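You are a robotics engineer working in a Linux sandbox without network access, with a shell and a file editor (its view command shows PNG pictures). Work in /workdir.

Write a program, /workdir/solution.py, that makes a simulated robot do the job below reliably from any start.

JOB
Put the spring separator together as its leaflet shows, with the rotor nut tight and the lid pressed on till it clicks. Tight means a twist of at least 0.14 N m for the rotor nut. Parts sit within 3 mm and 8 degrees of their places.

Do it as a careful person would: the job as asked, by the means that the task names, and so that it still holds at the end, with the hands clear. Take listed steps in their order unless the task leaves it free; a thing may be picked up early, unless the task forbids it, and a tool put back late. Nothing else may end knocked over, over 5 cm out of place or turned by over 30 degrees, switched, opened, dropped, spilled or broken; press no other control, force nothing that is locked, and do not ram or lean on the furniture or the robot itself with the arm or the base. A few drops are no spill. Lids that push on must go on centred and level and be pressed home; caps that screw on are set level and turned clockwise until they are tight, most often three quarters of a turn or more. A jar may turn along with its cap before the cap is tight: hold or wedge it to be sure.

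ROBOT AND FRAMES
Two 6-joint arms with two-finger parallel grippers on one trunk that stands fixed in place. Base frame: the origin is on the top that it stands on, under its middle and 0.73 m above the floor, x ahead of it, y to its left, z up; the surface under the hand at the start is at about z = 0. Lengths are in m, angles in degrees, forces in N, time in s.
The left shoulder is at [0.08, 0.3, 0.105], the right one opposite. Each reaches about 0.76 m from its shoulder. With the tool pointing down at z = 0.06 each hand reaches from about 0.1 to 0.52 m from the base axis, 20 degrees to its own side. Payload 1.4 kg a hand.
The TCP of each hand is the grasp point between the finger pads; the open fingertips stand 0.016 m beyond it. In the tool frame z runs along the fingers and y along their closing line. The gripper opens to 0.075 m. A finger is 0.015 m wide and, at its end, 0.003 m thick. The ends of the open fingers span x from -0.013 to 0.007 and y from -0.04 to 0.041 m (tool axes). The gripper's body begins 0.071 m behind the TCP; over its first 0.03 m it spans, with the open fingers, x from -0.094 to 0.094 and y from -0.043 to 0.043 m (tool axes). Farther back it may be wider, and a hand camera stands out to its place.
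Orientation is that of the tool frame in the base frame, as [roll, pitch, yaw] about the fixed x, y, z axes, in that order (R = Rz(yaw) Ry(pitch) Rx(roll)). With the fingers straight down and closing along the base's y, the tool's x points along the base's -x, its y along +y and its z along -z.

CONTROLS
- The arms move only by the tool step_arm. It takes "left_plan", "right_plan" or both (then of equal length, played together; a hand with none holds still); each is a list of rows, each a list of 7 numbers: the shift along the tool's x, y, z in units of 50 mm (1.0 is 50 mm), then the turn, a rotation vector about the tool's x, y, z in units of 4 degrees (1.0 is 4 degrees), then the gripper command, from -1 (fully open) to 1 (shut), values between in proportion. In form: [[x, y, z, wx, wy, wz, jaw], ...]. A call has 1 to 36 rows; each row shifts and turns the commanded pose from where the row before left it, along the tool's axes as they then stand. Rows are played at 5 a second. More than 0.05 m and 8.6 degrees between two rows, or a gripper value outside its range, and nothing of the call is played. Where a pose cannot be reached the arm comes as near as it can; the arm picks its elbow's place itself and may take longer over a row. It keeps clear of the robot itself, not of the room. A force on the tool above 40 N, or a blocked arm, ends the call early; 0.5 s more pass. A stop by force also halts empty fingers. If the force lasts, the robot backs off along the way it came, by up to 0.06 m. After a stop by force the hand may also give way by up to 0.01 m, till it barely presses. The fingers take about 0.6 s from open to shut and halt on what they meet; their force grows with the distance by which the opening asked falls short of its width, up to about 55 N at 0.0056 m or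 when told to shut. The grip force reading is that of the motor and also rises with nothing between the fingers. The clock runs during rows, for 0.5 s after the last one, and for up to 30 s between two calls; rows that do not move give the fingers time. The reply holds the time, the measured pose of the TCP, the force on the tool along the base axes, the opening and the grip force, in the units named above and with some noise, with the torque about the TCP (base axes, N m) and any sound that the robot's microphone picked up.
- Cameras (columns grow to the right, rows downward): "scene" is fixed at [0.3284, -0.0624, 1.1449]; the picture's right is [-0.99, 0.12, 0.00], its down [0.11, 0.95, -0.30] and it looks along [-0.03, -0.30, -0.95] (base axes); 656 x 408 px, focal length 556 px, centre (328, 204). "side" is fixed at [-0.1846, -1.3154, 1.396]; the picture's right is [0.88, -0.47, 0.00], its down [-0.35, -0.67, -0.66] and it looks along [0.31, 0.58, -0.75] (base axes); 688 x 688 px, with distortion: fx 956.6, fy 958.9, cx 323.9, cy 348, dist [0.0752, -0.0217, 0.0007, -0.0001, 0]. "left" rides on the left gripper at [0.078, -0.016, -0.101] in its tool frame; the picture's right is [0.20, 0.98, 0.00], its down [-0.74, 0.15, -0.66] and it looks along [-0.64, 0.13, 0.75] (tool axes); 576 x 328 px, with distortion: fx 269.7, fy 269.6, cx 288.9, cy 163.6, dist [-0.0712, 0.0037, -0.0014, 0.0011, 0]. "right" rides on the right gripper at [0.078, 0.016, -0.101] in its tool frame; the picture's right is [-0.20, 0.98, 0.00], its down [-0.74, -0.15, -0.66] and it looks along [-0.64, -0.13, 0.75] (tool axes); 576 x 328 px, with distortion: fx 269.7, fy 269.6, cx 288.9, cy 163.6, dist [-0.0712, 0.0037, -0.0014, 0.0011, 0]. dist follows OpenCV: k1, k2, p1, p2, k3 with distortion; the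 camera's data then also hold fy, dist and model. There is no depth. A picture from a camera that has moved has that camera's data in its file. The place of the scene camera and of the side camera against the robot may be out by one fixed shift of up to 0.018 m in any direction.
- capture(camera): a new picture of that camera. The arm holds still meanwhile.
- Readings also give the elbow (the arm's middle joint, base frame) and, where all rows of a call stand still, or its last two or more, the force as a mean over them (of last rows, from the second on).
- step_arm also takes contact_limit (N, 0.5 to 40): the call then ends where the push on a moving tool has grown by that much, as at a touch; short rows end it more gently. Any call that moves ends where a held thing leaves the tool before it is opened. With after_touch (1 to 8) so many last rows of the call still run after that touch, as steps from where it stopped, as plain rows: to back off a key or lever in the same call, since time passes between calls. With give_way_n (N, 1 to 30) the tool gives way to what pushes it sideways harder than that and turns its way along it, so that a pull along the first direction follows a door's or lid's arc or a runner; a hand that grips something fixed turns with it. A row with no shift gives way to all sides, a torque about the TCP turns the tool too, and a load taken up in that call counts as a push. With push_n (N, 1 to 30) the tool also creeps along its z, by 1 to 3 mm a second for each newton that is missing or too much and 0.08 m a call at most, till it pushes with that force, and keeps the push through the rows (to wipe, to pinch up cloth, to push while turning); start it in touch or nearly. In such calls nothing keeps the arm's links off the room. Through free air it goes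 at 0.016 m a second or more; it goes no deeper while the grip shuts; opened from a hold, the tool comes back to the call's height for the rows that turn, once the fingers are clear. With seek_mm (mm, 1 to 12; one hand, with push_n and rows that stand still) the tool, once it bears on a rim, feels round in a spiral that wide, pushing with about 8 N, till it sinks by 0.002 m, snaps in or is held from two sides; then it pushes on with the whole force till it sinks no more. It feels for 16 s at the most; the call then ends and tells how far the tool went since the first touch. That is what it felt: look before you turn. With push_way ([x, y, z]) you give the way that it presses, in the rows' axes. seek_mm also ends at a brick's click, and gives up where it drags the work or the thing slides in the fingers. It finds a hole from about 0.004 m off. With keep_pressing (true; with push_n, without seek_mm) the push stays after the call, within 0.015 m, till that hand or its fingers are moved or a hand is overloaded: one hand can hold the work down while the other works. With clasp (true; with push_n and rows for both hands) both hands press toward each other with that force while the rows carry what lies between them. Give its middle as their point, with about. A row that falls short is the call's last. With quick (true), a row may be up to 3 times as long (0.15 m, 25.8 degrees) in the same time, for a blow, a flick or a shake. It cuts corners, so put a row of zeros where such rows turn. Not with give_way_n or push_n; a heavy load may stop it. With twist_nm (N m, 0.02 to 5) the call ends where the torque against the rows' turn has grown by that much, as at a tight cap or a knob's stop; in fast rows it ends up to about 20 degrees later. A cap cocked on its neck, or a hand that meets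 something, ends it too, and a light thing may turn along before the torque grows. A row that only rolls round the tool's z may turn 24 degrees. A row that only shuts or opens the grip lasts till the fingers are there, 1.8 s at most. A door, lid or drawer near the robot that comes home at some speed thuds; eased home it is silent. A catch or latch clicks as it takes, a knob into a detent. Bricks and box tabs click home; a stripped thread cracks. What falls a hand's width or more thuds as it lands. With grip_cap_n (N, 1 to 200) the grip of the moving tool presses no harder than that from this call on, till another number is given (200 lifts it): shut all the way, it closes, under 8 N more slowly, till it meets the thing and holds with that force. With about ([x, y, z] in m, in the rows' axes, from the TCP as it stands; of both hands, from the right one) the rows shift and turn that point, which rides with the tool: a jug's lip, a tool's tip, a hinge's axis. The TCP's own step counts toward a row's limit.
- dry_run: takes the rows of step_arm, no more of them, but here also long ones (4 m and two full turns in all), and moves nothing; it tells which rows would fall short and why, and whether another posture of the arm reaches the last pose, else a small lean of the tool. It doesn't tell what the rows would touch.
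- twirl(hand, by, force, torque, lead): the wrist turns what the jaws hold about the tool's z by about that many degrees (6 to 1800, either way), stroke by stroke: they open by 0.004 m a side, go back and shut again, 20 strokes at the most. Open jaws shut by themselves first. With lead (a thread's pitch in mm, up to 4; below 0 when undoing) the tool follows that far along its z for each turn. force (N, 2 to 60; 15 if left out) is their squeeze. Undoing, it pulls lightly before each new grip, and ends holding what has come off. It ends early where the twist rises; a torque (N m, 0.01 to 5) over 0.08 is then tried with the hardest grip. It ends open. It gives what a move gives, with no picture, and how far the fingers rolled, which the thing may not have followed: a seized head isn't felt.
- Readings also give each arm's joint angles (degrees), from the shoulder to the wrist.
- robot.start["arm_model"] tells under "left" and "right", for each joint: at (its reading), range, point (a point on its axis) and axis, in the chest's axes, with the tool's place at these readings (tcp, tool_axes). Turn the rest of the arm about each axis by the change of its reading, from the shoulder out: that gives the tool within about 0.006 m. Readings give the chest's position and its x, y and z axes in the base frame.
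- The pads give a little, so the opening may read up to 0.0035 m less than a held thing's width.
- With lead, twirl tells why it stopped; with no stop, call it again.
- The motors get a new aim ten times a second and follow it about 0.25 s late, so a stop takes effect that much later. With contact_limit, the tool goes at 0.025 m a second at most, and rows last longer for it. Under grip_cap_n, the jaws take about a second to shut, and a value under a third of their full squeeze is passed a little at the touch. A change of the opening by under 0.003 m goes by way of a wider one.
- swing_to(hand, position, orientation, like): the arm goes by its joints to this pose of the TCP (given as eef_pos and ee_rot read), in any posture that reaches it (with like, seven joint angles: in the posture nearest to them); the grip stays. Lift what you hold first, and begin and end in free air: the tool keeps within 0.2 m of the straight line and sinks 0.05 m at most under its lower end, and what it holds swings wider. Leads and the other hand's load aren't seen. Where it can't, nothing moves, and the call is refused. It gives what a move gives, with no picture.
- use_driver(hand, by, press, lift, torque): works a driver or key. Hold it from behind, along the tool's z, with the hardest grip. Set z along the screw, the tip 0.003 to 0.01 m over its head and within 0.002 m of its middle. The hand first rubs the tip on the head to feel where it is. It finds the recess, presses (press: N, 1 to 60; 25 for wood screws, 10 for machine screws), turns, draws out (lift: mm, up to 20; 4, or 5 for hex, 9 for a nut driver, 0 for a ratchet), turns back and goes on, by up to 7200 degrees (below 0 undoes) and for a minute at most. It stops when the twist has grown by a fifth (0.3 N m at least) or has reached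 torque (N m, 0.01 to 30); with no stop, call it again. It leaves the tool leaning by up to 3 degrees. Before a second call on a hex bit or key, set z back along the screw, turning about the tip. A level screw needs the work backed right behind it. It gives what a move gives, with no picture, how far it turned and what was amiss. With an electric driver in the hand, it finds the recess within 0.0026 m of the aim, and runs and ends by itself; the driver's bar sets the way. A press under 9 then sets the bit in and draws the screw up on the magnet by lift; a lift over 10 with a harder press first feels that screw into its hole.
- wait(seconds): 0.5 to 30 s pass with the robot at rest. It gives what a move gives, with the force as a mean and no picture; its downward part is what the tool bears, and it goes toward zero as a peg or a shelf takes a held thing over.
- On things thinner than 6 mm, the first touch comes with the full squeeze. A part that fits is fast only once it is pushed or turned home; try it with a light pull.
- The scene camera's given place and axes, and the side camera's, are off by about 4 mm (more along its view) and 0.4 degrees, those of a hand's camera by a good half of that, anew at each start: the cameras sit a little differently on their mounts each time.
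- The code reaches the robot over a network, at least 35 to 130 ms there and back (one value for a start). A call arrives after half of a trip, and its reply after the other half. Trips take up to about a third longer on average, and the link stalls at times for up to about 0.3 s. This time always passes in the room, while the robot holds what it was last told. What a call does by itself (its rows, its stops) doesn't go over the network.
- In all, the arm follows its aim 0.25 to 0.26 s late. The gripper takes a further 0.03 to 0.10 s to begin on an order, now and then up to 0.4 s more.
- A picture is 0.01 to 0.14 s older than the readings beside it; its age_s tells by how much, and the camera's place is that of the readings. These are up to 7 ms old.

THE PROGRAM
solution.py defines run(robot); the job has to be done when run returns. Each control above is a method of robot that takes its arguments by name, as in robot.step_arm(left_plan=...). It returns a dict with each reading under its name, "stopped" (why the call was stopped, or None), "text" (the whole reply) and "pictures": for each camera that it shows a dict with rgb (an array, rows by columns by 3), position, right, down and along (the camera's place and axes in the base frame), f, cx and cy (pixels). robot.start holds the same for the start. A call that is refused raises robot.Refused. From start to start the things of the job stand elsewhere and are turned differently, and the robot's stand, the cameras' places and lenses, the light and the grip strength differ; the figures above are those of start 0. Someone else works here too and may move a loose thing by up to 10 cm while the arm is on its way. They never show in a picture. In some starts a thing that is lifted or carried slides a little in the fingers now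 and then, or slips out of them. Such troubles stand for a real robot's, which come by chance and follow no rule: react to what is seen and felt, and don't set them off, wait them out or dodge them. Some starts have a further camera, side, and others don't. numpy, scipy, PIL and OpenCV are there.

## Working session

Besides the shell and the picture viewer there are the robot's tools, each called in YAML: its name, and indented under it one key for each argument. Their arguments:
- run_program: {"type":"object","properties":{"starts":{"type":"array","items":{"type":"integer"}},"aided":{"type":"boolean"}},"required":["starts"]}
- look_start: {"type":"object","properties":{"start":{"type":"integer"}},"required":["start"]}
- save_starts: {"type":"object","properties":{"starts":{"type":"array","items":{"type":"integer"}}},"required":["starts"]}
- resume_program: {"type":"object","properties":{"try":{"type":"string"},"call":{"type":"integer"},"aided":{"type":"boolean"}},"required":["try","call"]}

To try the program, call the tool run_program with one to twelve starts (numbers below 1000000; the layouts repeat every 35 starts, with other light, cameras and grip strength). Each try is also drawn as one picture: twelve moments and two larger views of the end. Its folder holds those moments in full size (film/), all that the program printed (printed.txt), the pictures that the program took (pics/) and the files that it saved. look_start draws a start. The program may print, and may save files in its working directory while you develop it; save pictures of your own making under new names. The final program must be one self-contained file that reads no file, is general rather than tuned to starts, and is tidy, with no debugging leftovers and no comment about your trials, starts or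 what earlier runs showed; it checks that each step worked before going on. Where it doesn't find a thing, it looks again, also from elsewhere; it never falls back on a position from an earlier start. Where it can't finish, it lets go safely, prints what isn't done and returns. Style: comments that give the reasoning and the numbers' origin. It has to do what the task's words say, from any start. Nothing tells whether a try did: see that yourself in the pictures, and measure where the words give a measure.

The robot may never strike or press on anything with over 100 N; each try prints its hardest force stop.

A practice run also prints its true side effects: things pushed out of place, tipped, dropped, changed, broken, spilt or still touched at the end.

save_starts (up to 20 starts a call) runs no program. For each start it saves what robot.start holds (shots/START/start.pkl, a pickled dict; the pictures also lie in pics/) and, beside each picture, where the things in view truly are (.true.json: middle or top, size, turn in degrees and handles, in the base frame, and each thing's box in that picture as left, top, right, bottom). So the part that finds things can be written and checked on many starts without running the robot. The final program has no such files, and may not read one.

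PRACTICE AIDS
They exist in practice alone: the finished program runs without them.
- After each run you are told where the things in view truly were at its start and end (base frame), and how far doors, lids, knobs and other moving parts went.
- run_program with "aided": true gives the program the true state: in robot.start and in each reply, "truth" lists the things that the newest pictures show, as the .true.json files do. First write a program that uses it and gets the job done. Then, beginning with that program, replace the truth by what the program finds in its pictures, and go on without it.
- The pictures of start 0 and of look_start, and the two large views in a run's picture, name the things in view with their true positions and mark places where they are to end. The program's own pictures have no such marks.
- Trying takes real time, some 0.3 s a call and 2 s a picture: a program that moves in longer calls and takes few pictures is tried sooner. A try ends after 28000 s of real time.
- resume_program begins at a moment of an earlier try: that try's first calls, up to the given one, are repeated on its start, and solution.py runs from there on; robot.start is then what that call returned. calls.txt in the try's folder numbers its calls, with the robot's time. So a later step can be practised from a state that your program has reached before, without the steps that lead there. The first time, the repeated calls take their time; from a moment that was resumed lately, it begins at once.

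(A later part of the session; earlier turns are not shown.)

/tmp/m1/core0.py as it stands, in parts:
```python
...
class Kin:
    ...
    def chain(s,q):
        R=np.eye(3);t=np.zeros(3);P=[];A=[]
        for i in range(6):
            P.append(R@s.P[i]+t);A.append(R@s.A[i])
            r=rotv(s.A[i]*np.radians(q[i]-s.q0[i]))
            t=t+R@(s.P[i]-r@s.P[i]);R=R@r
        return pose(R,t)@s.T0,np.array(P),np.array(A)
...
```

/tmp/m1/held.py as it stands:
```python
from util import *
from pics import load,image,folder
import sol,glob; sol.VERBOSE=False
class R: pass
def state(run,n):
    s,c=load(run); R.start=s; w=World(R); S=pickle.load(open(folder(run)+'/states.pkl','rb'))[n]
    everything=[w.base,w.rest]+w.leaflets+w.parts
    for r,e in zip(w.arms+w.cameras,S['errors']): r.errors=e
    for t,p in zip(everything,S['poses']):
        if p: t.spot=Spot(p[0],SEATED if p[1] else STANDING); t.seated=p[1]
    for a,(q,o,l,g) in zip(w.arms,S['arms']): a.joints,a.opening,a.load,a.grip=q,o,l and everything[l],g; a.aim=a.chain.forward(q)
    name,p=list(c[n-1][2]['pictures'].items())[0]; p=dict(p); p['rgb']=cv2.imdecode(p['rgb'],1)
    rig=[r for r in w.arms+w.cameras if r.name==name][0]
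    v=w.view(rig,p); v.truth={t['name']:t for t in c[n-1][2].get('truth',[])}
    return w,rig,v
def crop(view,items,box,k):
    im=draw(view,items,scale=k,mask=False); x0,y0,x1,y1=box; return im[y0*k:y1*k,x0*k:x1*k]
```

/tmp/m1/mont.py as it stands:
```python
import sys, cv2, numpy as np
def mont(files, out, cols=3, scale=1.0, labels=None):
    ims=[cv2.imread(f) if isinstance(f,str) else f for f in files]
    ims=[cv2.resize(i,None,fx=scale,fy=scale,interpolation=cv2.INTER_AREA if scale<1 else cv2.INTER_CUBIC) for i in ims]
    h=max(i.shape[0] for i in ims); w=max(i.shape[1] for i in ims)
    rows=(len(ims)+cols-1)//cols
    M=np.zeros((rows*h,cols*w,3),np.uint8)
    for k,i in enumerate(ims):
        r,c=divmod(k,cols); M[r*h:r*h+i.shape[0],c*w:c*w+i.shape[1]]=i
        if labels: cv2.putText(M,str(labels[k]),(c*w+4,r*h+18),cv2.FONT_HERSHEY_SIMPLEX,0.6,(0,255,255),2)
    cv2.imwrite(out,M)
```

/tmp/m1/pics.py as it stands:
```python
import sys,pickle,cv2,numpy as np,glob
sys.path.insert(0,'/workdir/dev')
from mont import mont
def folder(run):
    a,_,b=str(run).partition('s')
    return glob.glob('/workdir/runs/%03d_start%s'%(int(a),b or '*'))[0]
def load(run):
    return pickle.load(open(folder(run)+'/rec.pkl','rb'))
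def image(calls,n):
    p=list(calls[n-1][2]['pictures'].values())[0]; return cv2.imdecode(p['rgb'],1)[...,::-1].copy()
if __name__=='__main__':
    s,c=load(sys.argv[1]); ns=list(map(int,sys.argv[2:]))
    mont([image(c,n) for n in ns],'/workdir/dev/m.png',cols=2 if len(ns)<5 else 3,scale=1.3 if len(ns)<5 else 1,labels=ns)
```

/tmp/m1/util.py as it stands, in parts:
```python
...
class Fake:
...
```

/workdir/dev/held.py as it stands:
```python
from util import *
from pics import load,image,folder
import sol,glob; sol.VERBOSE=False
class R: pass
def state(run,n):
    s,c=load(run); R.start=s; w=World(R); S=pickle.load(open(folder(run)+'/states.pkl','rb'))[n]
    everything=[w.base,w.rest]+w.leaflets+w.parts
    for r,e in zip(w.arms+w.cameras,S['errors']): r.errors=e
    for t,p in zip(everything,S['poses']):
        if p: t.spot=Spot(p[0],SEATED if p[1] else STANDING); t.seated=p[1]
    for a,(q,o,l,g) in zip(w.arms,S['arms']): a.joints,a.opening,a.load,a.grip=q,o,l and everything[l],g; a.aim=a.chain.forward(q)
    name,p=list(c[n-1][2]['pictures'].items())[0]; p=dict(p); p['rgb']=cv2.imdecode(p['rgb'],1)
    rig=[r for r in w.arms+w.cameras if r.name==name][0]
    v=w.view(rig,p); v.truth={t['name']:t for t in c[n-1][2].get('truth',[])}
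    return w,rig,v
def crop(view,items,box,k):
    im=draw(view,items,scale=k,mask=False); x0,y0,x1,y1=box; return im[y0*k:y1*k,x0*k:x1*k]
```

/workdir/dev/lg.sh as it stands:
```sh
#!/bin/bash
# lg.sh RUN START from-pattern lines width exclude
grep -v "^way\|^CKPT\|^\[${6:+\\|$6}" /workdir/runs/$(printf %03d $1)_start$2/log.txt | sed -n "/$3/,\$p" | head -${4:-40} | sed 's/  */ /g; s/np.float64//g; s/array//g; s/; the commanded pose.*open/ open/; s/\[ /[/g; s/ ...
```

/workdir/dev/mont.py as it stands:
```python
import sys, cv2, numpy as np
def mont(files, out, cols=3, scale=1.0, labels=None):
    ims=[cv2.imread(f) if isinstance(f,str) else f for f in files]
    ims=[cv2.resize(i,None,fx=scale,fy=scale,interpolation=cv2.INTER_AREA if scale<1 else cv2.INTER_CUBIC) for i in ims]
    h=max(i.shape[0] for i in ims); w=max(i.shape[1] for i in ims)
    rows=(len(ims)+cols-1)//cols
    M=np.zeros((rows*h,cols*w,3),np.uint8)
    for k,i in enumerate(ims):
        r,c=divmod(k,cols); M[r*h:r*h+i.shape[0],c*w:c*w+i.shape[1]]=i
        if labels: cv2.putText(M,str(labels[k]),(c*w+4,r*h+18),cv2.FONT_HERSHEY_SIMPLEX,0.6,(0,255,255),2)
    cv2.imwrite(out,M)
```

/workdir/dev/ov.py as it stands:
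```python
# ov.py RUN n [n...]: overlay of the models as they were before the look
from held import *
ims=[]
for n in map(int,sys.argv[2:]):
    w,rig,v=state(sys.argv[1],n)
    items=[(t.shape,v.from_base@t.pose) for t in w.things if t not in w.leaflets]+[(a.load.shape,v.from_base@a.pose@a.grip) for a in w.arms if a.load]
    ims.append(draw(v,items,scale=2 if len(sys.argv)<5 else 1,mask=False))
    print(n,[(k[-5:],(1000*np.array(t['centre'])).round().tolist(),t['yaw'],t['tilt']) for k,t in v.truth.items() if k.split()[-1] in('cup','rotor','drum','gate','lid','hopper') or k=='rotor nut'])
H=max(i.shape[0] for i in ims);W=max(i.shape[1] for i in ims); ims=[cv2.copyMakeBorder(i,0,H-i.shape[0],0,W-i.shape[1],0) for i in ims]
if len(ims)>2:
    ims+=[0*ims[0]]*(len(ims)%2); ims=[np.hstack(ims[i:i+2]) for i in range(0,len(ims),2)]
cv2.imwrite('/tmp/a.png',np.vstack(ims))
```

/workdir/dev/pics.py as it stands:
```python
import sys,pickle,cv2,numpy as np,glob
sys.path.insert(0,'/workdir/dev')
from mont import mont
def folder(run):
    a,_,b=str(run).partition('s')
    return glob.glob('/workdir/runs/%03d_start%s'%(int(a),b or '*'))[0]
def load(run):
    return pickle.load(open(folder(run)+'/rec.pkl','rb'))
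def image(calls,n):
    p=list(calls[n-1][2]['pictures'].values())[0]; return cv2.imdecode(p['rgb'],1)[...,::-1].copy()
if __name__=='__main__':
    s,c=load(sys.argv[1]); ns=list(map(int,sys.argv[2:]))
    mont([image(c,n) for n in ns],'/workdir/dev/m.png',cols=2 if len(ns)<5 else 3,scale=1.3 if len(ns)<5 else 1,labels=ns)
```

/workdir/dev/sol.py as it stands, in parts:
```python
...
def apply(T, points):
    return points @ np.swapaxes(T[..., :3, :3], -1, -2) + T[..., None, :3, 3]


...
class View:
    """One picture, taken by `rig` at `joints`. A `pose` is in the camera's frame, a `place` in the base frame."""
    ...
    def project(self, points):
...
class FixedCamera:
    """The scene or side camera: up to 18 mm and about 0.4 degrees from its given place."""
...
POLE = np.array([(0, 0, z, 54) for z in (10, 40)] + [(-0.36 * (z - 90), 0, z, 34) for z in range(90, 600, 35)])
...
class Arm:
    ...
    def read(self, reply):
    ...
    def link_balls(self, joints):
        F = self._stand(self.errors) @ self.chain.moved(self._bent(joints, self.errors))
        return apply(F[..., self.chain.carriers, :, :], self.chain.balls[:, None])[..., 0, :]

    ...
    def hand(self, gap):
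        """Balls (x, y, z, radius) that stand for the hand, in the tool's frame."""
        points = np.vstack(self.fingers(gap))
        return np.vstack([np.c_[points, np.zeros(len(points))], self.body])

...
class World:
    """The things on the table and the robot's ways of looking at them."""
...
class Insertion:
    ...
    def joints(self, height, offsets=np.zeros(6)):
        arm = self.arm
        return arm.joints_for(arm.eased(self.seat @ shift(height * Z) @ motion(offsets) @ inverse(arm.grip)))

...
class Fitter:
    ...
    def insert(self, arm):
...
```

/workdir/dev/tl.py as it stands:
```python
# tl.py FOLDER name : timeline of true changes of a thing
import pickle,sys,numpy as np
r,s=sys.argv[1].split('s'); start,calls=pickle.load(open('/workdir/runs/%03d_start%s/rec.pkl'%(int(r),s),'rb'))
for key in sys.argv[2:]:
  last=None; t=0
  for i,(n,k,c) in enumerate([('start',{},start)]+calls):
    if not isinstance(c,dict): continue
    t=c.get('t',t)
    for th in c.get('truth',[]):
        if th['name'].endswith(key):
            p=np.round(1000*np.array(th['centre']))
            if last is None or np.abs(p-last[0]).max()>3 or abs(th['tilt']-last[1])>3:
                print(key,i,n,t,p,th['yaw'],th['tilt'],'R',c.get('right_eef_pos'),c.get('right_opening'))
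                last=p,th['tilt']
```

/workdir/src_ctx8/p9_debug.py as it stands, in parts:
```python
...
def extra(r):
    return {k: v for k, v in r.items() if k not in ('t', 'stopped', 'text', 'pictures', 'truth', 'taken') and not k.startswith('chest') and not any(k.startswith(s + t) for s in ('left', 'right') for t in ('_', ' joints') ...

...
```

```bash
cd /workdir/dev; grep -n "ERRAND\|SETBACK\|^verify\|^square\|^pinched\|^released" ../runs/026_start53/log.txt | sed 's/  */ /g; s/np.float64//g' | cut -c1-150; echo; ./lg.sh 26 53 "ERRAND right chute gate seat" 40 170
```

```text
65:ERRAND right chute gate [ 336.02 -510.75 5.6 ] w 37 gap 53 down 1.00 t 61.7
80:ERRAND right catch cup seat w 55 gap 71 down 1.00 t 90.1
87:SETBACK the catch cup is not where it was
89:ERRAND right catch cup seat w 55 gap 71 down 0.99 t 95.3
120:released catch cup [ 1.14 -0.66 -0.11 0.24 0.36 -0. ]
122:ERRAND right rotor seat w 20 gap 36 down 0.97 t 142.5
157:released rotor [ 0.5 -0.16 0.04 0.23 0.17 -0.38]
159:ERRAND right rotor nut seat w 24.2 gap 40.2 down 0.99 t 181.1
198:released rotor nut [ 0.28 -0.39 5.65 0.07 -0.01 0. ]
299:ERRAND right drum seat w 24 gap 40 down 1.00 t 428.6
342:released drum [-0.63 0.28 0.53 0.53 0.07 0.62]
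345:ERRAND right chute gate seat w 21.6 gap 37.6 down 0.84 t 498.9
375:SETBACK the right arm does not reach that far
385:ERRAND right chute gate seat w 21.6 gap 37.6 down 0.84 t 541.9
411:SETBACK the right arm does not reach that far
421:ERRAND right chute gate seat w 21.6 gap 37.6 down 0.84 t 582.4
453:SETBACK the right arm does not reach that far
463:ERRAND right chute gate seat w 21.6 gap 37.6 down 0.84 t 623.7
495:SETBACK the right arm does not reach that far
506:ERRAND right chute gate seat w 21.6 gap 37.6 down 0.84 t 665.1
541:SETBACK the right arm does not reach that far
552:ERRAND right chute gate seat w 21.6 gap 37.6 down 0.84 t 708.4
580:SETBACK the right arm does not reach that far
591:ERRAND right chute gate seat w 21.6 gap 37.6 down 0.84 t 749.5
618:SETBACK the right arm does not reach that far

ERRAND right chute gate seat w 21.6 gap 37.6 down 0.84 t 498.9
 track base share 0.17 merit 0.36 chi 4.8
look right rest 0.40 gate 0.46 lid 0.52
shut [0.55 0.24 0.79 0.22 -0.06 -0.16] 21.0 [0.75 0.7 0.16 -0.07 -0. -0.33]
look right base 0.39 rest 0.41 h cup 0.42 lid 0.57
 load chute gate merit 0.65 share 0.69 chi 9.3 off anchor [1.05 -0.63 0.56 0.29 1.01 -0.15] open 21.0
 track hopper share 0.19 merit 0.28 chi 5.0
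look right drum 0.53 lid 0.53
 load chute gate merit 0.53 share 0.67 chi 10.4 off anchor [1.01 -0.7 0.62 0.13 0.73 0.61] open 21.0
 hover 30.0 [-0.56 -1.05 30.33 5.18 -1.19 1.2] F [-1.7 0. -2.] M [-0.02 -0.02 -0.04] lag [0.1 -0.09 0.1 0.03 0.09 0.11] open 21.0
 hover 25.5 [0.1 0.33 26.65 4.27 -0.88 1.1] F [-1. 0.1 -0.6] M [-0.04 0.01 0.02] lag [0.01 -0.03 -0.03 -0.01 0.05 -0.06] open 21.0
 track hopper share 0.19 merit 0.34 chi 3.1
look right drum 0.44 lid 0.48
 load chute gate merit 0.51 share 0.66 chi 10.7 off anchor [1.03 -0.68 0.64 0.13 0.73 0.6] open 21.0
 hover 22.0 [0.45 -0.08 22.59 3.62 -0.44 1.06] F [-1. 0.2 -0.1] M [-0.01 -0.01 0.] lag [-0.07 -0.05 -0. -0.08 -0.05 -0.24] open 21.0
 hover 20.5 [1.08 0.43 20.31 3.78 -0.53 0.55] F [-5.1 -0.7 -2.6] M [0.05 -0.02 -0.02] lag [-0.07 -0.01 0.03 -0.08 -0.01 0.] open 21.0
 hover 20.0 [0.11 0.01 19.53 3.56 -0.6 0.58] F [-0.6 -1.8 -0.9] M [-0.02 -0.02 0.04] lag [0. 0.01 0.02 0. 0. 0.08] open 21.0
 track drum share 0.46 merit 0.26 chi 63.1
look right 
 load chute gate merit 0.46 share 0.47 chi 11.2 off anchor [1.03 -0.73 0.66 0.07 0.59 0.74] open 21.0
 slot 1.0 [1.16 -0.01 17.16 2.77 -0.85 0.78] F [0.6 0.3 -0.4] M [0.01 0. 0.02] lag [-0.18 0.01 0.06 -0.26 0.07 -0.4] open 21.0
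 drum [0. 0. 0. 0. 0. -0.]
 hover 30.0 [-1.24 -0.23 27.05 4.74 -0.67 1.03] F [-6.1 -2.1 -3.9] M [0.02 -0.06 -0.02] lag [0.05 0.15 -0.02 0.06 -0.1 0.04] open 21.0
SETBACK the right arm does not reach that far
 track catch cup share 0.19 merit 0.31 chi 1.3
look right base 0.39 rest 0.39 lid 0.50
 load chute gate merit 0.63 share 0.69 chi 9.8 off anchor [1.06 -0.66 0.54 0.09 0.99 0.77] open 21.0
look right base 0.37 rest 0.40 gate 0.48 lid 0.52
errand chute gate 92
ERRAND right chute gate seat w 21.6 gap 37.6 down 0.84 t 541.9
look right base 0.37 rest 0.39 gate 0.55 lid 0.51
shut [0.32 -0.61 -0.14 0.21 -0.08 0.17] 21.0 [-0.39 -0.21 -0.35 0.11 -0.09 0.17]
look right base 0.39 rest 0.43 h cup 0.37 lid 0.57
 load chute gate merit 0.67 share 0.61 chi 4.8 off anchor [0.66 -0.5 0.43 0.19 0.42 0.09] open 21.0
look right drum 0.54 lid 0.48 opper 0.38
 load chute gate merit 0.53 share 0.62 chi 6.8 off anchor [0.71 -0.48 0.52 0.14 0.26 0.33] open 21.0
 hover 30.0 [-0.4 -0.29 30.1 4.58 -1.1 1.1] F [0.7 0.6 0.2] M [0. -0.04 -0.04] lag [0.07 0.03 -0.02 0.08 0.07 0.06] open 21.0
 hover 25.5 [-0.78 0.2 26.05 4.04 -0.74 1.22] F [-3.1 -1.6 -1.5] M [0.03 0. 0.03] lag [0.06 -0.09 0.06 -0.08 0.03 -0.07] open 21.0
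look right drum 0.47 lid 0.46 opper 0.44
 load chute gate merit 0.51 share 0.61 chi 6.9 off anchor [0.64 -0.51 0.55 0.13 0.15 0.35] open 21.0
```

```bash
cd /workdir/dev; sed -n 345,620p ../runs/026_start53/log.txt | grep "^\[\|slot\|track drum" | sed 's/  */ /g' | cut -c1-60 | tr '\n' ' ' | sed 's/slot/\nslot/g' | cut -c1-200; python3 tl.py 26s53 drum | tail -22 | cut -c1-100
```

```text
[308] [313] [315] [318] [323]  track drum share 0.46 merit 0.26 chi 63.1  
slot 1.0 [ 1.16 -0.01 17.16 2.77 -0.85 0.78] F [ 0.6 0.3 -0 [326] [332] [334] [341] [343] [346] [350]  track drum share 0.47 merit 0.25 chi 61.7  
slot 1.0 [ 0.76 0.11 16.74 2.25 -0.46 0.65] F [-2.2 -0.9 -2 [353] [359] [361] [367] [369] [372]  track drum share 0.39 merit 0.30 chi 34.7 [378]  track drum share 0.46 merit 0.26 chi 6.8  
slot 1.0 [ 1.5 -0.09 16.03 2.81 -0.64 0.27] F [3.2 1.9 2.3] [381] [387] [389] [395] [397] [400] [406]  track drum share 0.45 merit 0.25 chi 78.2  
slot 1.0 [ 0.43 -0.62 17.72 2.81 -0.57 0.67] F [-3.5 -0.7 - [409] [415] [417] [423] [425] [428]  track drum share 0.40 merit 0.34 chi 0.7 [436]  track drum share 0.45 merit 0.25 chi 87.8  
slot 1.0 [ 0.59 -0.29 17.43 2.53 -0.4 0.53] F [-3.2 -0.6 -3 [439] [445] [447] [454] [456] [459] [463]  track drum share 0.46 merit 0.21 chi 27.5  
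slot 1.0 [ 1.35 0.16 17.25 1.6 -0.26 0.39] F [-0.8 -1.2 -0. [466] [472] [474] [484] [486] [489] [493]  track drum share 0.47 merit 0.19 chi 70.2  
slot 1.0 [ 0.85 -0.37 16.94 1.82 -0.27 0.04] F [-0.3 -1.3 - [496] 
drum 0 start 0.0 [ 363. -140.   31.] 103.0 0 R [0.3985, -0.2975, 0.1257] 0.075
drum 273 step_arm 438.7 [ 362. -140.   53.] 103.0 1 R [0.3555, -0.1248, 0.0679] 0.0237
drum 275 step_arm 447.4 [ 347. -319.  154.] -91.0 6 R [0.3503, -0.3428, 0.1694] 0.0237
drum 279 step_arm 451.8 [ 349. -316.  114.] -91.0 6 R [0.3531, -0.3403, 0.1301] 0.0237
drum 281 step_arm 453.1 [ 349. -315.  108.] -90.0 3 R [0.3535, -0.3411, 0.1233] 0.0237
drum 286 step_arm 464.6 [ 351. -315.  115.] -90.0 2 R [0.3548, -0.3401, 0.1301] 0.0237
drum 289 step_arm 466.8 [ 348. -316.  111.] -90.0 3 R [0.3529, -0.341, 0.1254] 0.0237
drum 294 step_arm 477.8 [ 349. -314.  105.] -90.0 3 R [0.3542, -0.3391, 0.12] 0.0237
drum 304 step_arm 497.1 [ 348. -314.  101.] -89.0 0 R [0.3554, -0.3373, 0.1171] 0.0397
```

```bash
cd /workdir/dev; python3 ov.py 26s53 318 323 2>&1 | cut -c1-250; python3 - <<'EOF'
import sys; sys.path.insert(0,'/workdir/dev')
from pics import *
s,c=load('26s53')
for n in (318,323,350,378,406,436):
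    print(n,[(t['name'][-4:],t['centre'],t['yaw'],t['tilt']) for t in c[n-1][2]['truth'] if t['name'] in('separator drum','chute gate')])
EOF
```

```text
318 [('h cup', [348.0, -381.0, 34.0], 69.0, 0), ('rotor', [348.0, -282.0, 86.0], 180.0, 0), (' drum', [348.0, -314.0, 101.0], -89.0, 0), (' gate', [348.0, -353.0, 144.0], -88.0, 11), ('opper', [429.0, -453.0, 23.0], 149.0, 0), ('r nut', [348.0, -282.
323 [('h cup', [348.0, -381.0, 34.0], 69.0, 0), ('rotor', [348.0, -282.0, 86.0], 180.0, 0), (' drum', [348.0, -313.0, 101.0], -89.0, 0), (' gate', [348.0, -351.0, 134.0], -88.0, 11), ('opper', [429.0, -453.0, 23.0], 149.0, 0), ('r nut', [348.0, -282.
318 [('drum', [0.348, -0.314, 0.101], -89.0, 0), ('gate', [0.348, -0.353, 0.144], -88.0, 11)]
323 [('drum', [0.348, -0.313, 0.101], -89.0, 0), ('gate', [0.348, -0.351, 0.134], -88.0, 11)]
350 [('drum', [0.349, -0.313, 0.101], -89.0, 0), ('gate', [0.349, -0.352, 0.134], -89.0, 11)]
378 [('drum', [0.349, -0.313, 0.101], -89.0, 0), ('gate', [0.348, -0.351, 0.133], -89.0, 11)]
406 [('drum', [0.349, -0.313, 0.101], -89.0, 0), ('gate', [0.348, -0.351, 0.135], -88.0, 11)]
436 [('drum', [0.349, -0.313, 0.101], -89.0, 0), ('gate', [0.348, -0.352, 0.135], -89.0, 11)]
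```

View /tmp/a.png

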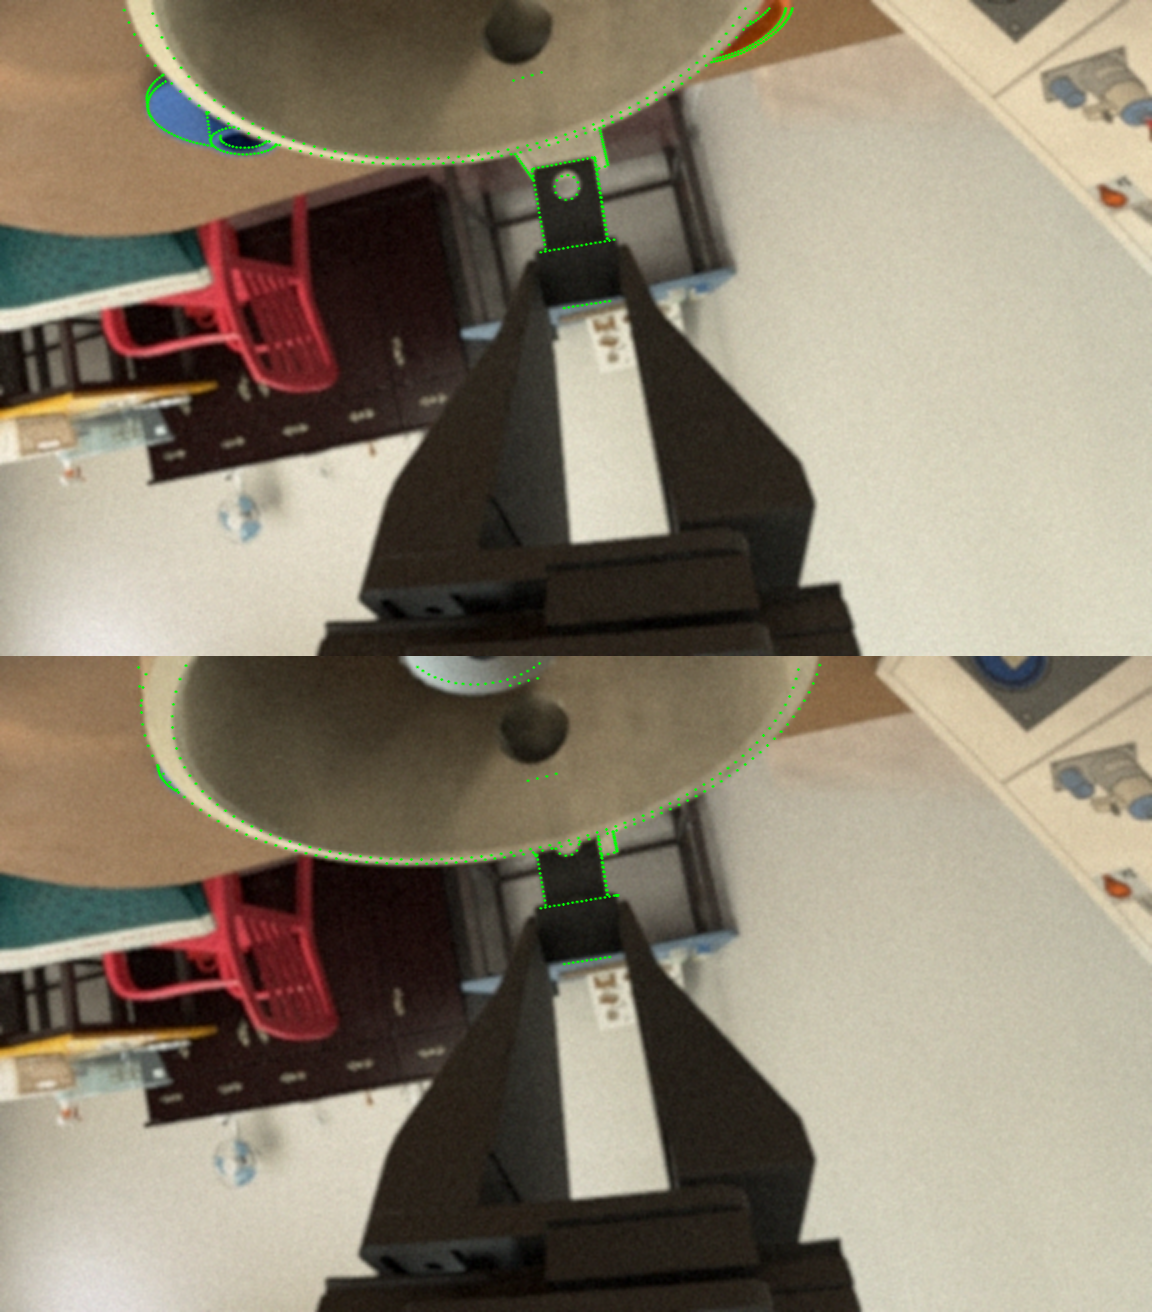

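```bash
cd /workdir/dev; ./lg.sh 26 64 "ERRAND right chute gate" 75 230 "^look\| track\|^search\|load\|hover\|press\|down " | grep -v "^ *$" | head -50;
```

```text
(no output)
```

```bash
cd /workdir/dev; grep -n "ERRAND\|SETBACK\|^verify\|^square\|^pinched\|^released\|REPLY" ../runs/026_start46/log.txt | sed 's/  */ /g; s/np.float64//g' | cut -c1-210; grep -n "ERRAND\|SETBACK\|^verify\|^square\|^pinched\|^released\|REPLY" ../runs/026_start42/log.txt | sed 's/  */ /g; s/np.float64//g' | cut -c1-150 | tail -12; python3 - <<'EOF'
import sys; sys.path.insert(0,'/workdir/dev')
from pics import *
for r in ('26s42','26s46'):
    s,c=load(r)
    print([(t['name'][-4:],t['centre'],t['yaw'],t['tilt']) for t in [x for x in c if x[0]=='capture'][-1][2]['truth'] if t['name'] in('separator drum','chute gate')])
EOF
```

```text
38:ERRAND right hopper [140. 20. 0.] w 56 gap 72 down 1.00 t 49.7
54:ERRAND right catch cup seat w 55 gap 71 down 1.00 t 76.9
82:released catch cup [ 0.16 0.26 0.68 -0. 0.35 0. ]
84:ERRAND right rotor seat w 20 gap 36 down 0.99 t 111.8
116:released rotor [ 0.07 0.54 -0. 0.1 0.06 -0.16]
118:ERRAND right rotor nut seat w 24.2 gap 40.2 down 1.00 t 151.1
150:released rotor nut [ 0.34 -0.3 4.48 0.04 0.05 -0. ]
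241:ERRAND right drum seat w 24 gap 40 down 0.92 t 403.2
266:released drum [-1.5 0.67 -0.11 -0.46 0.15 0.5 ]
269:ERRAND right chute gate [338.5 60. 5.6] w 21.6 gap 37.6 down 0.80 t 434.4
274:REPLY stopped in row 2 (right hand): the force on the tool passed its limit at 47 N (the readings are from after the stop) (hand on the robot's body); the commanded pose is now the measured one {'stops so f
275:REPLY None {'stops so far': '1, the hardest at 47 N'} open 37.400000000000006
276:SETBACK the hand does not get to the chute gate
279:ERRAND right chute gate [338.5 60. 5.6] w 21.6 gap 37.6 down 0.71 t 467.4
281:REPLY None {'stops so far': '1, the hardest at 47 N'} open 37.400000000000006
288:SETBACK the chute gate wants a second look
291:ERRAND left chute gate [336.02 69.25 5.6 ] w 21.6 gap 37.6 down 0.98 t 15.7
293:REPLY None {'stops so far': '1, the hardest at 47 N'} open 37.400000000000006
295:REPLY None {'stops so far': '1, the hardest at 47 N'} open 74.89999999999999
296:REPLY None {'stops so far': '1, the hardest at 47 N'} open 74.89999999999999
301:REPLY None {'stops so far': '1, the hardest at 47 N'} open 74.89999999999999
305:REPLY None {'stops so far': '1, the hardest at 47 N'} open 74.89999999999999
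311:REPLY None {'stops so far': '1, the hardest at 47 N'} open 74.89999999999999
315:REPLY None {'stops so far': '1, the hardest at 47 N'} open 74.89999999999999
319:REPLY None {'stops so far': '1, the hardest at 47 N'} open 74.89999999999999
323:REPLY None {'stops so far': '1, the hardest at 47 N'} open 74.89999999999999
329:ERRAND right chute gate [338.5 60. 5.6] w 21.6 gap 37.6 down 0.77 t 511.8
331:REPLY None {'stops so far': '1, the hardest at 47 N'} open 74.89999999999999
332:REPLY None {'stops so far': '1, the hardest at 47 N'} open 74.89999999999999
334:REPLY None {'stops so far': '1, the hardest at 47 N'} open 37.400000000000006
339:ERRAND right chute gate [338.5 60. 5.6] w 21.6 gap 37.6 down 0.77 t 575.7
341:REPLY None {'stops so far': '1, the hardest at 47 N'} open 37.400000000000006
346:REPLY None {'stops so far': '1, the hardest at 47 N'} open 37.400000000000006
347:REPLY None {'stops so far': '1, the hardest at 47 N'} open 37.400000000000006
348:REPLY None {'stops so far': '1, the hardest at 47 N'} open 37.400000000000006
349:REPLY None {'stops so far': '1, the hardest at 47 N'} open 37.400000000000006
350:REPLY None {'stops so far': '1, the hardest at 47 N'} open 37.400000000000006
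351:REPLY None {'stops so far': '1, the hardest at 47 N'} open 37.400000000000006
352:REPLY None {'stops so far': '1, the hardest at 47 N'} open 20.6
354:REPLY None {'stops so far': '1, the hardest at 47 N'} open 20.6
359:SETBACK the chute gate cannot be put there as it is held
362:REPLY None {'stops so far': '1, the hardest at 47 N'} open 20.6
367:REPLY None {'stops so far': '1, the hardest at 47 N'} open 20.6
368:REPLY None {'stops so far': '1, the hardest at 47 N'} open 20.6
369:REPLY None {'stops so far': '1, the hardest at 47 N'} open 20.6
370:REPLY None {'stops so far': '1, the hardest at 47 N'} open 36.7
371:REPLY None {'stops so far': '1, the hardest at 47 N'} open 36.7
376:REPLY None {'stops so far': '1, the hardest at 47 N'} open 36.7
377:REPLY None {'stops so far': '1, the hardest at 47 N'} open 36.7
386:ERRAND right chute gate seat w 21.6 gap 37.6 down 0.87 t 630.2
388:REPLY None {'stops so far': '1, the hardest at 47 N'} open 36.7
392:ERRAND right chute gate seat w 21.6 gap 37.6 down 0.87 t 641.2
394:REPLY None {'stops so far': '1, the hardest at 47 N'} open 36.7
398:REPLY None {'stops so far': '1, the hardest at 47 N'} open 36.7
399:REPLY None {'stops so far': '1, the hardest at 47 N'} open 36.7
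400:REPLY None {'stops so far': '1, the hardest at 47 N'} open 20.6
402:REPLY None {'stops so far': '1, the hardest at 47 N'} open 20.6
408:REPLY None {'stops so far': '1, the hardest at 47 N'} open 20.6
412:REPLY None {'stops so far': '1, the hardest at 47 N'} open 20.6
414:REPLY None {'stops so far': '1, the hardest at 47 N'} open 20.6
420:REPLY None {'stops so far': '1, the hardest at 47 N'} open 20.6
422:REPLY None {'stops so far': '1, the hardest at 47 N'} open 20.6
424:REPLY None {'stops so far': '1, the hardest at 47 N'} open 20.6
426:REPLY None {'stops so far': '1, the hardest at 47 N'} open 20.6
433:REPLY None {'stops so far': '1, the hardest at 47 N'} open 20.6
440:REPLY None {'stops so far': '1, the hardest at 47 N'} open 20.6
447:REPLY None {'stops so far': '1, the hardest at 47 N'} open 20.6
449:REPLY None {'stops so far': '1, the hardest at 47 N'} open 20.6
451:REPLY None {'stops so far': '1, the hardest at 47 N'} open 20.6
454:REPLY None {'stops so far': '1, the hardest at 47 N'} open 20.6
455:REPLY None {'stops so far': '1, the hardest at 47 N'} open 36.7
456:REPLY None {'stops so far': '1, the hardest at 47 N'} open 36.7
459:released chute gate [-0.87 -0.07 0.08 -0.18 -7.76 0.34]
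461:REPLY None {'stops so far': '1, the hardest at 47 N'} open 36.7
464:verify chute gate True [ -0.29 -0.38 -1.24 0.34 -12.69 0.72]
466:square [ -0.29 -0.38 -1.24 0.34 -12.69 0.72] (27.2, (-0.9335804264972019))
468:REPLY None {'stops so far': '1, the hardest at 47 N'} open 26.599999999999998
471:REPLY None {'stops so far': '1, the hardest at 47 N'} open 26.599999999999998
472:REPLY None {'stops so far': '1, the hardest at 47 N'} open 26.599999999999998
473:REPLY None {'stops so far': '1, the hardest at 47 N'} open 26.599999999999998
474:REPLY None {'stops so far': '1, the hardest at 47 N'} open 10.9
475:pinched 10.9 [-0.18 0.16 -0.66 -0.16 -0.13 0.3 ]
476:REPLY None {'stops so far': '1, the hardest at 47 N'} open 10.9
477:REPLY None {'stops so far': '1, the hardest at 47 N'} open 26.9
478:REPLY None {'stops so far': '1, the hardest at 47 N'} open 26.9
480:REPLY None {'stops so far': '1, the hardest at 47 N'} open 26.9
483:verify chute gate True [ 1.02 0.04 -0.16 1.34 1.95 1.94]
485:ERRAND right lid seat w 32 gap 48 down 0.97 t 701.8
487:REPLY None {'stops so far': '1, the hardest at 47 N'} open 47.9
490:REPLY None {'stops so far': '1, the hardest at 47 N'} open 47.9
491:REPLY None {'stops so far': '1, the hardest at 47 N'} open 47.9
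492:REPLY None {'stops so far': '1, the hardest at 47 N'} open 31.099999999999998
494:REPLY None {'stops so far': '1, the hardest at 47 N'} open 31.099999999999998
499:REPLY None {'stops so far': '1, the hardest at 47 N'} open 31.099999999999998
503:REPLY None {'stops so far': '1, the hardest at 47 N'} open 31.099999999999998
505:REPLY None {'stops so far': '1, the hardest at 47 N'} open 31.099999999999998
510:REPLY None {'stops so far': '1, the hardest at 47 N'} open 31.099999999999998
512:REPLY None {'stops so far': '1, the hardest at 47 N'} open 31.099999999999998
514:REPLY None {'stops so far': '1, the hardest at 47 N'} open 31.099999999999998
516:REPLY None {'stops so far': '1, the hardest at 47 N'} open 31.099999999999998
518:REPLY None {'stops so far': '1, the hardest at 47 N'} open 31.099999999999998
520:REPLY None {'stops so far': '1, the hardest at 47 N'} open 31.099999999999998
522:REPLY None {'heard': 'snap', 'stops so far': '1, the hardest at 47 N'} open 31.099999999999998
525:REPLY None {'stops so far': '1, the hardest at 47 N'} open 31.099999999999998
526:REPLY None {'stops so far': '1, the hardest at 47 N'} open 47.300000000000004
527:REPLY None {'stops so far': '1, the hardest at 47 N'} open 47.300000000000004
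530:released lid [ 0.22 0.05 0.34 0.23 -0.03 0. ]
532:ERRAND right hopper seat w 56 gap 72 down 0.92 t 732.0
534:REPLY None {'stops so far': '1, the hardest at 47 N'} open 72.1
537:REPLY None {'stops so far': '1, the hardest at 47 N'} open 72.1
538:REPLY None {'stops so far': '1, the hardest at 47 N'} open 72.1
539:REPLY None {'stops so far': '1, the hardest at 47 N'} open 53.6
541:REPLY None {'stops so far': '1, the hardest at 47 N'} open 53.6
546:REPLY None {'stops so far': '1, the hardest at 47 N'} open 53.199999999999996
550:REPLY None {'stops so far': '1, the hardest at 47 N'} open 53.199999999999996
552:REPLY None {'stops so far': '1, the hardest at 47 N'} open 53.199999999999996
557:REPLY None {'stops so far': '1, the hardest at 47 N'} open 53.199999999999996
559:REPLY None {'stops so far': '1, the hardest at 47 N'} open 53.199999999999996
561:REPLY None {'stops so far': '1, the hardest at 47 N'} open 53.199999999999996
563:REPLY None {'stops so far': '1, the hardest at 47 N'} open 53.199999999999996
564:REPLY None {'stops so far': '1, the hardest at 47 N'} open 53.199999999999996
567:REPLY None {'stops so far': '1, the hardest at 47 N'} open 53.199999999999996
568:REPLY None {'stops so far': '1, the hardest at 47 N'} open 69.3
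569:REPLY None {'stops so far': '1, the hardest at 47 N'} open 69.3
572:released hopper [ 0.27 0.81 -0.21 -0.14 0.12 0. ]
575:REPLY None {'stops so far': '1, the hardest at 47 N'} open 69.3
579:REPLY None {'stops so far': '1, the hardest at 47 N'} open 69.3
582:verify chute gate True [ 0.39 0.04 -0.6 -1.41 1.25 2.6 ]
584:REPLY None {'stops so far': '1, the hardest at 47 N'} open 69.3
271:ERRAND right chute gate seat w 21.6 gap 37.6 down 0.87 t 410.6
321:released chute gate [ 0.07 0.02 -0.05 0.01 0.02 0.01]
325:verify chute gate True [-0.55 0.09 -0.28 0.06 -4.08 -0.7 ]
327:square [-0.55 0.09 -0.28 0.06 -4.08 -0.7 ] (27.2, (-0.9335804264972019))
331:pinched 11.2 [ 0. -0.52 -1.96 -0.02 -0.09 -0.09]
335:verify chute gate True [ 0.38 -0.33 -0.44 2.18 1.09 0.22]
337:ERRAND right lid seat w 32 gap 48 down 0.92 t 478.2
361:REPLY None {'heard': 'snap'} open 31.0
366:released lid [ 0.34 -0.17 0.15 -0.04 0.03 0. ]
368:ERRAND right hopper seat w 56 gap 72 down 0.87 t 508.1
394:released hopper [-0.31 0.44 -0.13 -0.15 0.07 -0. ]
403:verify chute gate True [-0.2 0.28 -0.41 0.95 1.15 0.64]
[('drum', [0.347, -0.413, 0.101], -91.0, 0), ('gate', [0.347, -0.449, 0.118], -91.0, 0)]
[('drum', [0.298, -0.113, 0.101], -90.0, 0), ('gate', [0.299, -0.15, 0.118], 92.0, 0)]
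```

```bash
cd /workdir/dev; sed -i "s/'truth', 'taken')/'truth', 'taken', 'stops so far')/" ../src/p9_debug.py; cat > t38.py <<'EOF'
# calls that met the robot's body, and my model's clearances there
from held import *
import re
for run in sys.argv[1:]:
    s,c=load(run); R.start=s; w=World(R); seen=0
    for n,(name,k,r) in enumerate(c):
        if name!='step_arm' or isinstance(r,str): continue
        txt=str(r.get('stopped'))+str({a:b for a,b in r.items() if 'reach' in a})
        if 'body' not in txt and 'itself' not in txt and 'other' not in txt: continue
        arm=w.arms['left_plan' in k]; arm.read(r); T=arm.pose; hand=arm.hand(arm.opening); P=apply(T,hand[:,:3]); L=arm.link_balls(arm.joints)
        pole=(cdist(np.vstack([P,L]),POLE[:,:3])-POLE[:,3]-np.r_[hand[:,3],arm.chain.radii][:,None]); i=np.unravel_index(pole.argmin(),pole.shape)
        fixed=arm.chain.carriers<2; own=cdist(P,L[fixed])-hand[:,3:]-arm.chain.radii[fixed]; j=np.unravel_index(own.argmin(),own.shape)
        print(run,n+1,arm.joints.round(),'tcp',T[:3,3].round(),'z',T[:3,2],'x',T[:3,0],'| pole %.0f'%pole.min(),np.vstack([P,L])[i[0]].round(),'own %.0f'%own.min(),hand[j[0]].round(),j[1]); 
        if seen<2: print('    ',txt[:330])
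        seen+=1
EOF
python3 t38.py 26s46 26s64 24s64 24s46 24s49 24s45 24s53 24s42 2>&1 | sed 's/  */ /g; s/\. / /g' | cut -c1-330
```

```text
26s46 281 [ 55 -28 152 25 102 21.] tcp [ 204 -129 25.] z [ 0.46 0.29 -0.84] x [-0.72 -0.42 -0.55] | pole 128 [ 83 -182 70.] own 49 [ 85 17 -110 21.] 3
 stopped in row 2 (right hand): the force on the tool passed its limit at 47 N (the readings are from after the stop) (hand on the robot's body); the commanded pose is now the measured one{}
26s64 262 [ 53 -3 141 74 107 -23.] tcp [ 150 -289 54.] z [-0.07 -0.57 -0.82] x [-0.14 -0.81 0.57] | pole 149 [ 127 -175 66.] own -0 [ 86 17 -110 21.] 5
 None{'right hand out of reach, approached as far as the arm can': "row 1 (row 1: the arm would meet the robot's body; short by 0.004 m and 0.0 degrees)"}
26s64 263 [ 53 -3 141 74 107 -23.] tcp [ 150 -289 54.] z [-0.07 -0.57 -0.82] x [-0.14 -0.81 0.57] | pole 149 [ 127 -175 65.] own 0 [ 86 17 -110 21.] 5
 None{'right hand out of reach, approached as far as the arm can': "row 1 (row 1: the arm would meet the robot's body; short by 0.005 m and 0.0 degrees)"}
26s64 267 [ 34 -10 141 74 99 -46.] tcp [ 152 -305 50.] z [-0.26 -0.36 -0.9 ] x [-0.08 -0.92 0.39] | pole 178 [ 138 -198 91.] own 7 [ 4 46 -52 0.] 3
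26s64 268 [ 34 -10 141 74 99 -46.] tcp [ 152 -305 50.] z [-0.26 -0.36 -0.9 ] x [-0.08 -0.92 0.39] | pole 177 [ 138 -198 91.] own 7 [ 4 46 -52 0.] 3
26s64 273 [ 40 -1 143 71 103 -40.] tcp [ 149 -311 39.] z [-0.26 -0.51 -0.82] x [-0.02 -0.84 0.54] | pole 170 [ 132 -198 62.] own 7 [ 4 46 -52 0.] 3
26s64 294 [ 51 -10 134 83 106 -25.] tcp [ 153 -285 91.] z [-0.06 -0.52 -0.85] x [-0.15 -0.84 0.53] | pole 158 [ 130 -173 108.] own 13 [ 86 17 -110 21.] 6
26s64 295 [ 52 -7 138 78 106 -24.] tcp [ 151 -287 71.] z [-0.06 -0.53 -0.84] x [-0.15 -0.83 0.54] | pole 152 [ 128 -174 86.] own 6 [ 86 17 -110 21.] 5
26s64 299 [ 39 -1 144 70 103 -41.] tcp [ 149 -313 35.] z [-0.26 -0.51 -0.82] x [-0.03 -0.84 0.53] | pole 172 [ 131 -201 58.] own 7 [-10 40 -72 15.] 3
26s64 303 [ 34 -10 141 74 99 -47.] tcp [ 152 -306 50.] z [-0.25 -0.36 -0.9 ] x [-0.07 -0.92 0.39] | pole 178 [ 138 -198 91.] own 7 [ 4 46 -52 0.] 3
26s64 304 [ 34 -10 141 74 99 -47.] tcp [ 152 -306 50.] z [-0.25 -0.36 -0.9 ] x [-0.07 -0.92 0.39] | pole 178 [ 138 -198 91.] own 7 [ 4 46 -52 0.] 3
26s64 309 [-57 -2 140 75 81 44.] tcp [ 142 -324 49.] z [-0.17 0.54 -0.83] x [0.27 0.83 0.48] | pole 210 [ 60 -300 30.] own 8 [ 4 -46 -52 0.] 3
26s64 310 [-57 -2 140 75 81 44.] tcp [ 142 -324 48.] z [-0.17 0.54 -0.83] x [0.27 0.83 0.48] | pole 210 [ 60 -300 30.] own 8 [ 4 -46 -52 0.] 3
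24s64 272 [ 52 -6 140 73 106 -25.] tcp [ 151 -286 55.] z [-0.07 -0.52 -0.85] x [-0.15 -0.84 0.52] | pole 149 [ 128 -174 73.] own 3 [ 86 17 -110 21.] 5
 None{'right hand out of reach, approached as far as the arm can': "row 1 (row 1: the arm would meet the robot's body; short by 0.003 m and 0.0 degrees)"}
24s64 273 [ 52 -6 140 73 106 -25.] tcp [ 150 -286 55.] z [-0.07 -0.52 -0.85] x [-0.15 -0.84 0.52] | pole 149 [ 128 -174 73.] own 3 [ 86 17 -110 21.] 5
 None{'right hand out of reach, approached as far as the arm can': "row 1 (row 1: the arm would meet the robot's body; short by 0.005 m and 0.0 degrees)"}
24s64 274 [ 52 -6 140 73 106 -25.] tcp [ 150 -286 55.] z [-0.07 -0.52 -0.85] x [-0.15 -0.84 0.52] | pole 149 [ 128 -174 73.] own 3 [ 86 17 -110 21.] 5
24s64 275 [ 52 -6 140 73 106 -25.] tcp [ 150 -286 55.] z [-0.07 -0.52 -0.85] x [-0.15 -0.84 0.52] | pole 149 [ 128 -174 73.] own 3 [ 86 17 -110 21.] 5
24s64 276 [ 52 -6 141 73 106 -25.] tcp [ 150 -286 55.] z [-0.07 -0.52 -0.85] x [-0.15 -0.84 0.52] | pole 149 [ 128 -174 73.] own 3 [ 86 17 -110 21.] 5
24s64 277 [ 52 -6 141 73 106 -25.] tcp [ 150 -286 55.] z [-0.07 -0.52 -0.85] x [-0.15 -0.84 0.52] | pole 149 [ 128 -174 73.] own 3 [ 86 17 -110 21.] 5
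24s64 278 [ 52 -6 141 73 106 -25.] tcp [ 150 -286 55.] z [-0.07 -0.52 -0.85] x [-0.15 -0.84 0.52] | pole 149 [ 128 -174 73.] own 3 [ 86 17 -110 21.] 5
24s64 279 [ 52 -6 141 73 106 -25.] tcp [ 150 -286 55.] z [-0.07 -0.52 -0.85] x [-0.15 -0.84 0.52] | pole 149 [ 128 -174 73.] own 3 [ 86 17 -110 21.] 5
24s64 280 [ 52 -6 141 73 106 -25.] tcp [ 150 -286 55.] z [-0.07 -0.52 -0.85] x [-0.15 -0.84 0.52] | pole 149 [ 128 -174 73.] own 3 [ 86 17 -110 21.] 5
24s64 281 [ 52 -6 141 73 106 -25.] tcp [ 150 -286 55.] z [-0.07 -0.52 -0.85] x [-0.15 -0.84 0.52] | pole 149 [ 128 -174 73.] own 3 [ 86 17 -110 21.] 5
24s64 282 [ 52 -6 141 73 106 -25.] tcp [ 150 -286 55.] z [-0.07 -0.52 -0.85] x [-0.15 -0.84 0.52] | pole 149 [ 128 -174 73.] own 3 [ 86 17 -110 21.] 5
24s64 283 [ 52 -6 141 73 106 -25.] tcp [ 150 -286 55.] z [-0.07 -0.52 -0.85] x [-0.15 -0.84 0.52] | pole 149 [ 128 -174 73.] own 3 [ 86 17 -110 21.] 5
```

```bash
cd /workdir/dev; cat > v2.py <<'EOF'
from held import *
s,c=load('26s46'); ims=[]
w=World(Fake(11))
for name,k in (('side',3),('scene',4)):
    p=w.robot.start['pictures'].get(name) or Fake(18).start['pictures'][name]
    cam=FixedCamera(name,p); v=View(p,cam,np.zeros(6))
    for pt in ([60,-260,60],[60,260,60]):
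        cc=v.project(apply(v.from_base,np.array([pt],float)))[0]; r=100 if name=='side' else 75
        im=cv2.getRectSubPix(v.rgb[...,::-1].astype(np.uint8),(2*r,2*r),tuple(map(float,cc))); ims.append(cv2.resize(im,(500,500),interpolation=cv2.INTER_CUBIC))
cv2.imwrite('/tmp/a.png',np.vstack([np.hstack(ims[:2]),np.hstack(ims[2:])]))
for n in range(276,284):
    r=c[n-1]
    if r[0]=='step_arm': print(n,len(r[1]['right_plan']),r[2]['right_eef_pos'],r[2]['right_ee_rot'],r[2]['right_ft_force'],r[2]['right_ft_torque'],r[2]['right_elbow'])
EOF
python3 v2.py
```

```text
276 4 [0.2151, -0.1291, 0.0367] [179.6, 39.0, -152.1] [-2.7, 0.5, 2.9] [-0.09, 0.04, -0.06] [-0.0059, -0.3969, 0.3302]
277 3 [0.213, -0.1252, 0.0288] [179.0, 36.4, -150.9] [-1.7, -3.1, 15.0] [-1.15, 2.16, 0.1] [0.0001, -0.386, 0.337]
278 2 [0.2127, -0.1254, 0.0265] [179.4, 35.6, -150.7] [-0.5, 1.1, 22.1] [-1.67, 2.92, 0.06] [0.002, -0.3832, 0.3399]
279 2 [0.2132, -0.1259, 0.0275] [179.3, 36.1, -150.9] [0.7, -0.7, 30.3] [-2.22, 4.17, 0.25] [0.001, -0.3849, 0.3379]
280 2 [0.2124, -0.1274, 0.0246] [179.6, 35.5, -150.9] [-0.9, -3.0, 35.6] [-2.54, 4.93, 0.3] [0.002, -0.3831, 0.339]
281 2 [0.2045, -0.1293, 0.0252] [178.7, 33.3, -150.0] [-1.3, -0.2, 2.2] [-0.01, 0.14, 0.07] [-0.0001, -0.3839, 0.338]
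282 6 [0.1972, -0.1389, 0.0489] [179.6, 35.2, -150.7] [1.5, 0.4, -1.4] [0.04, -0.02, 0.0] [-0.011, -0.4088, 0.3221]
283 8 [0.2004, -0.1376, 0.0493] [-179.9, 42.4, -151.8] [0.2, 0.1, 0.3] [0.01, -0.01, 0.04] [-0.013, -0.43, 0.3069]
```

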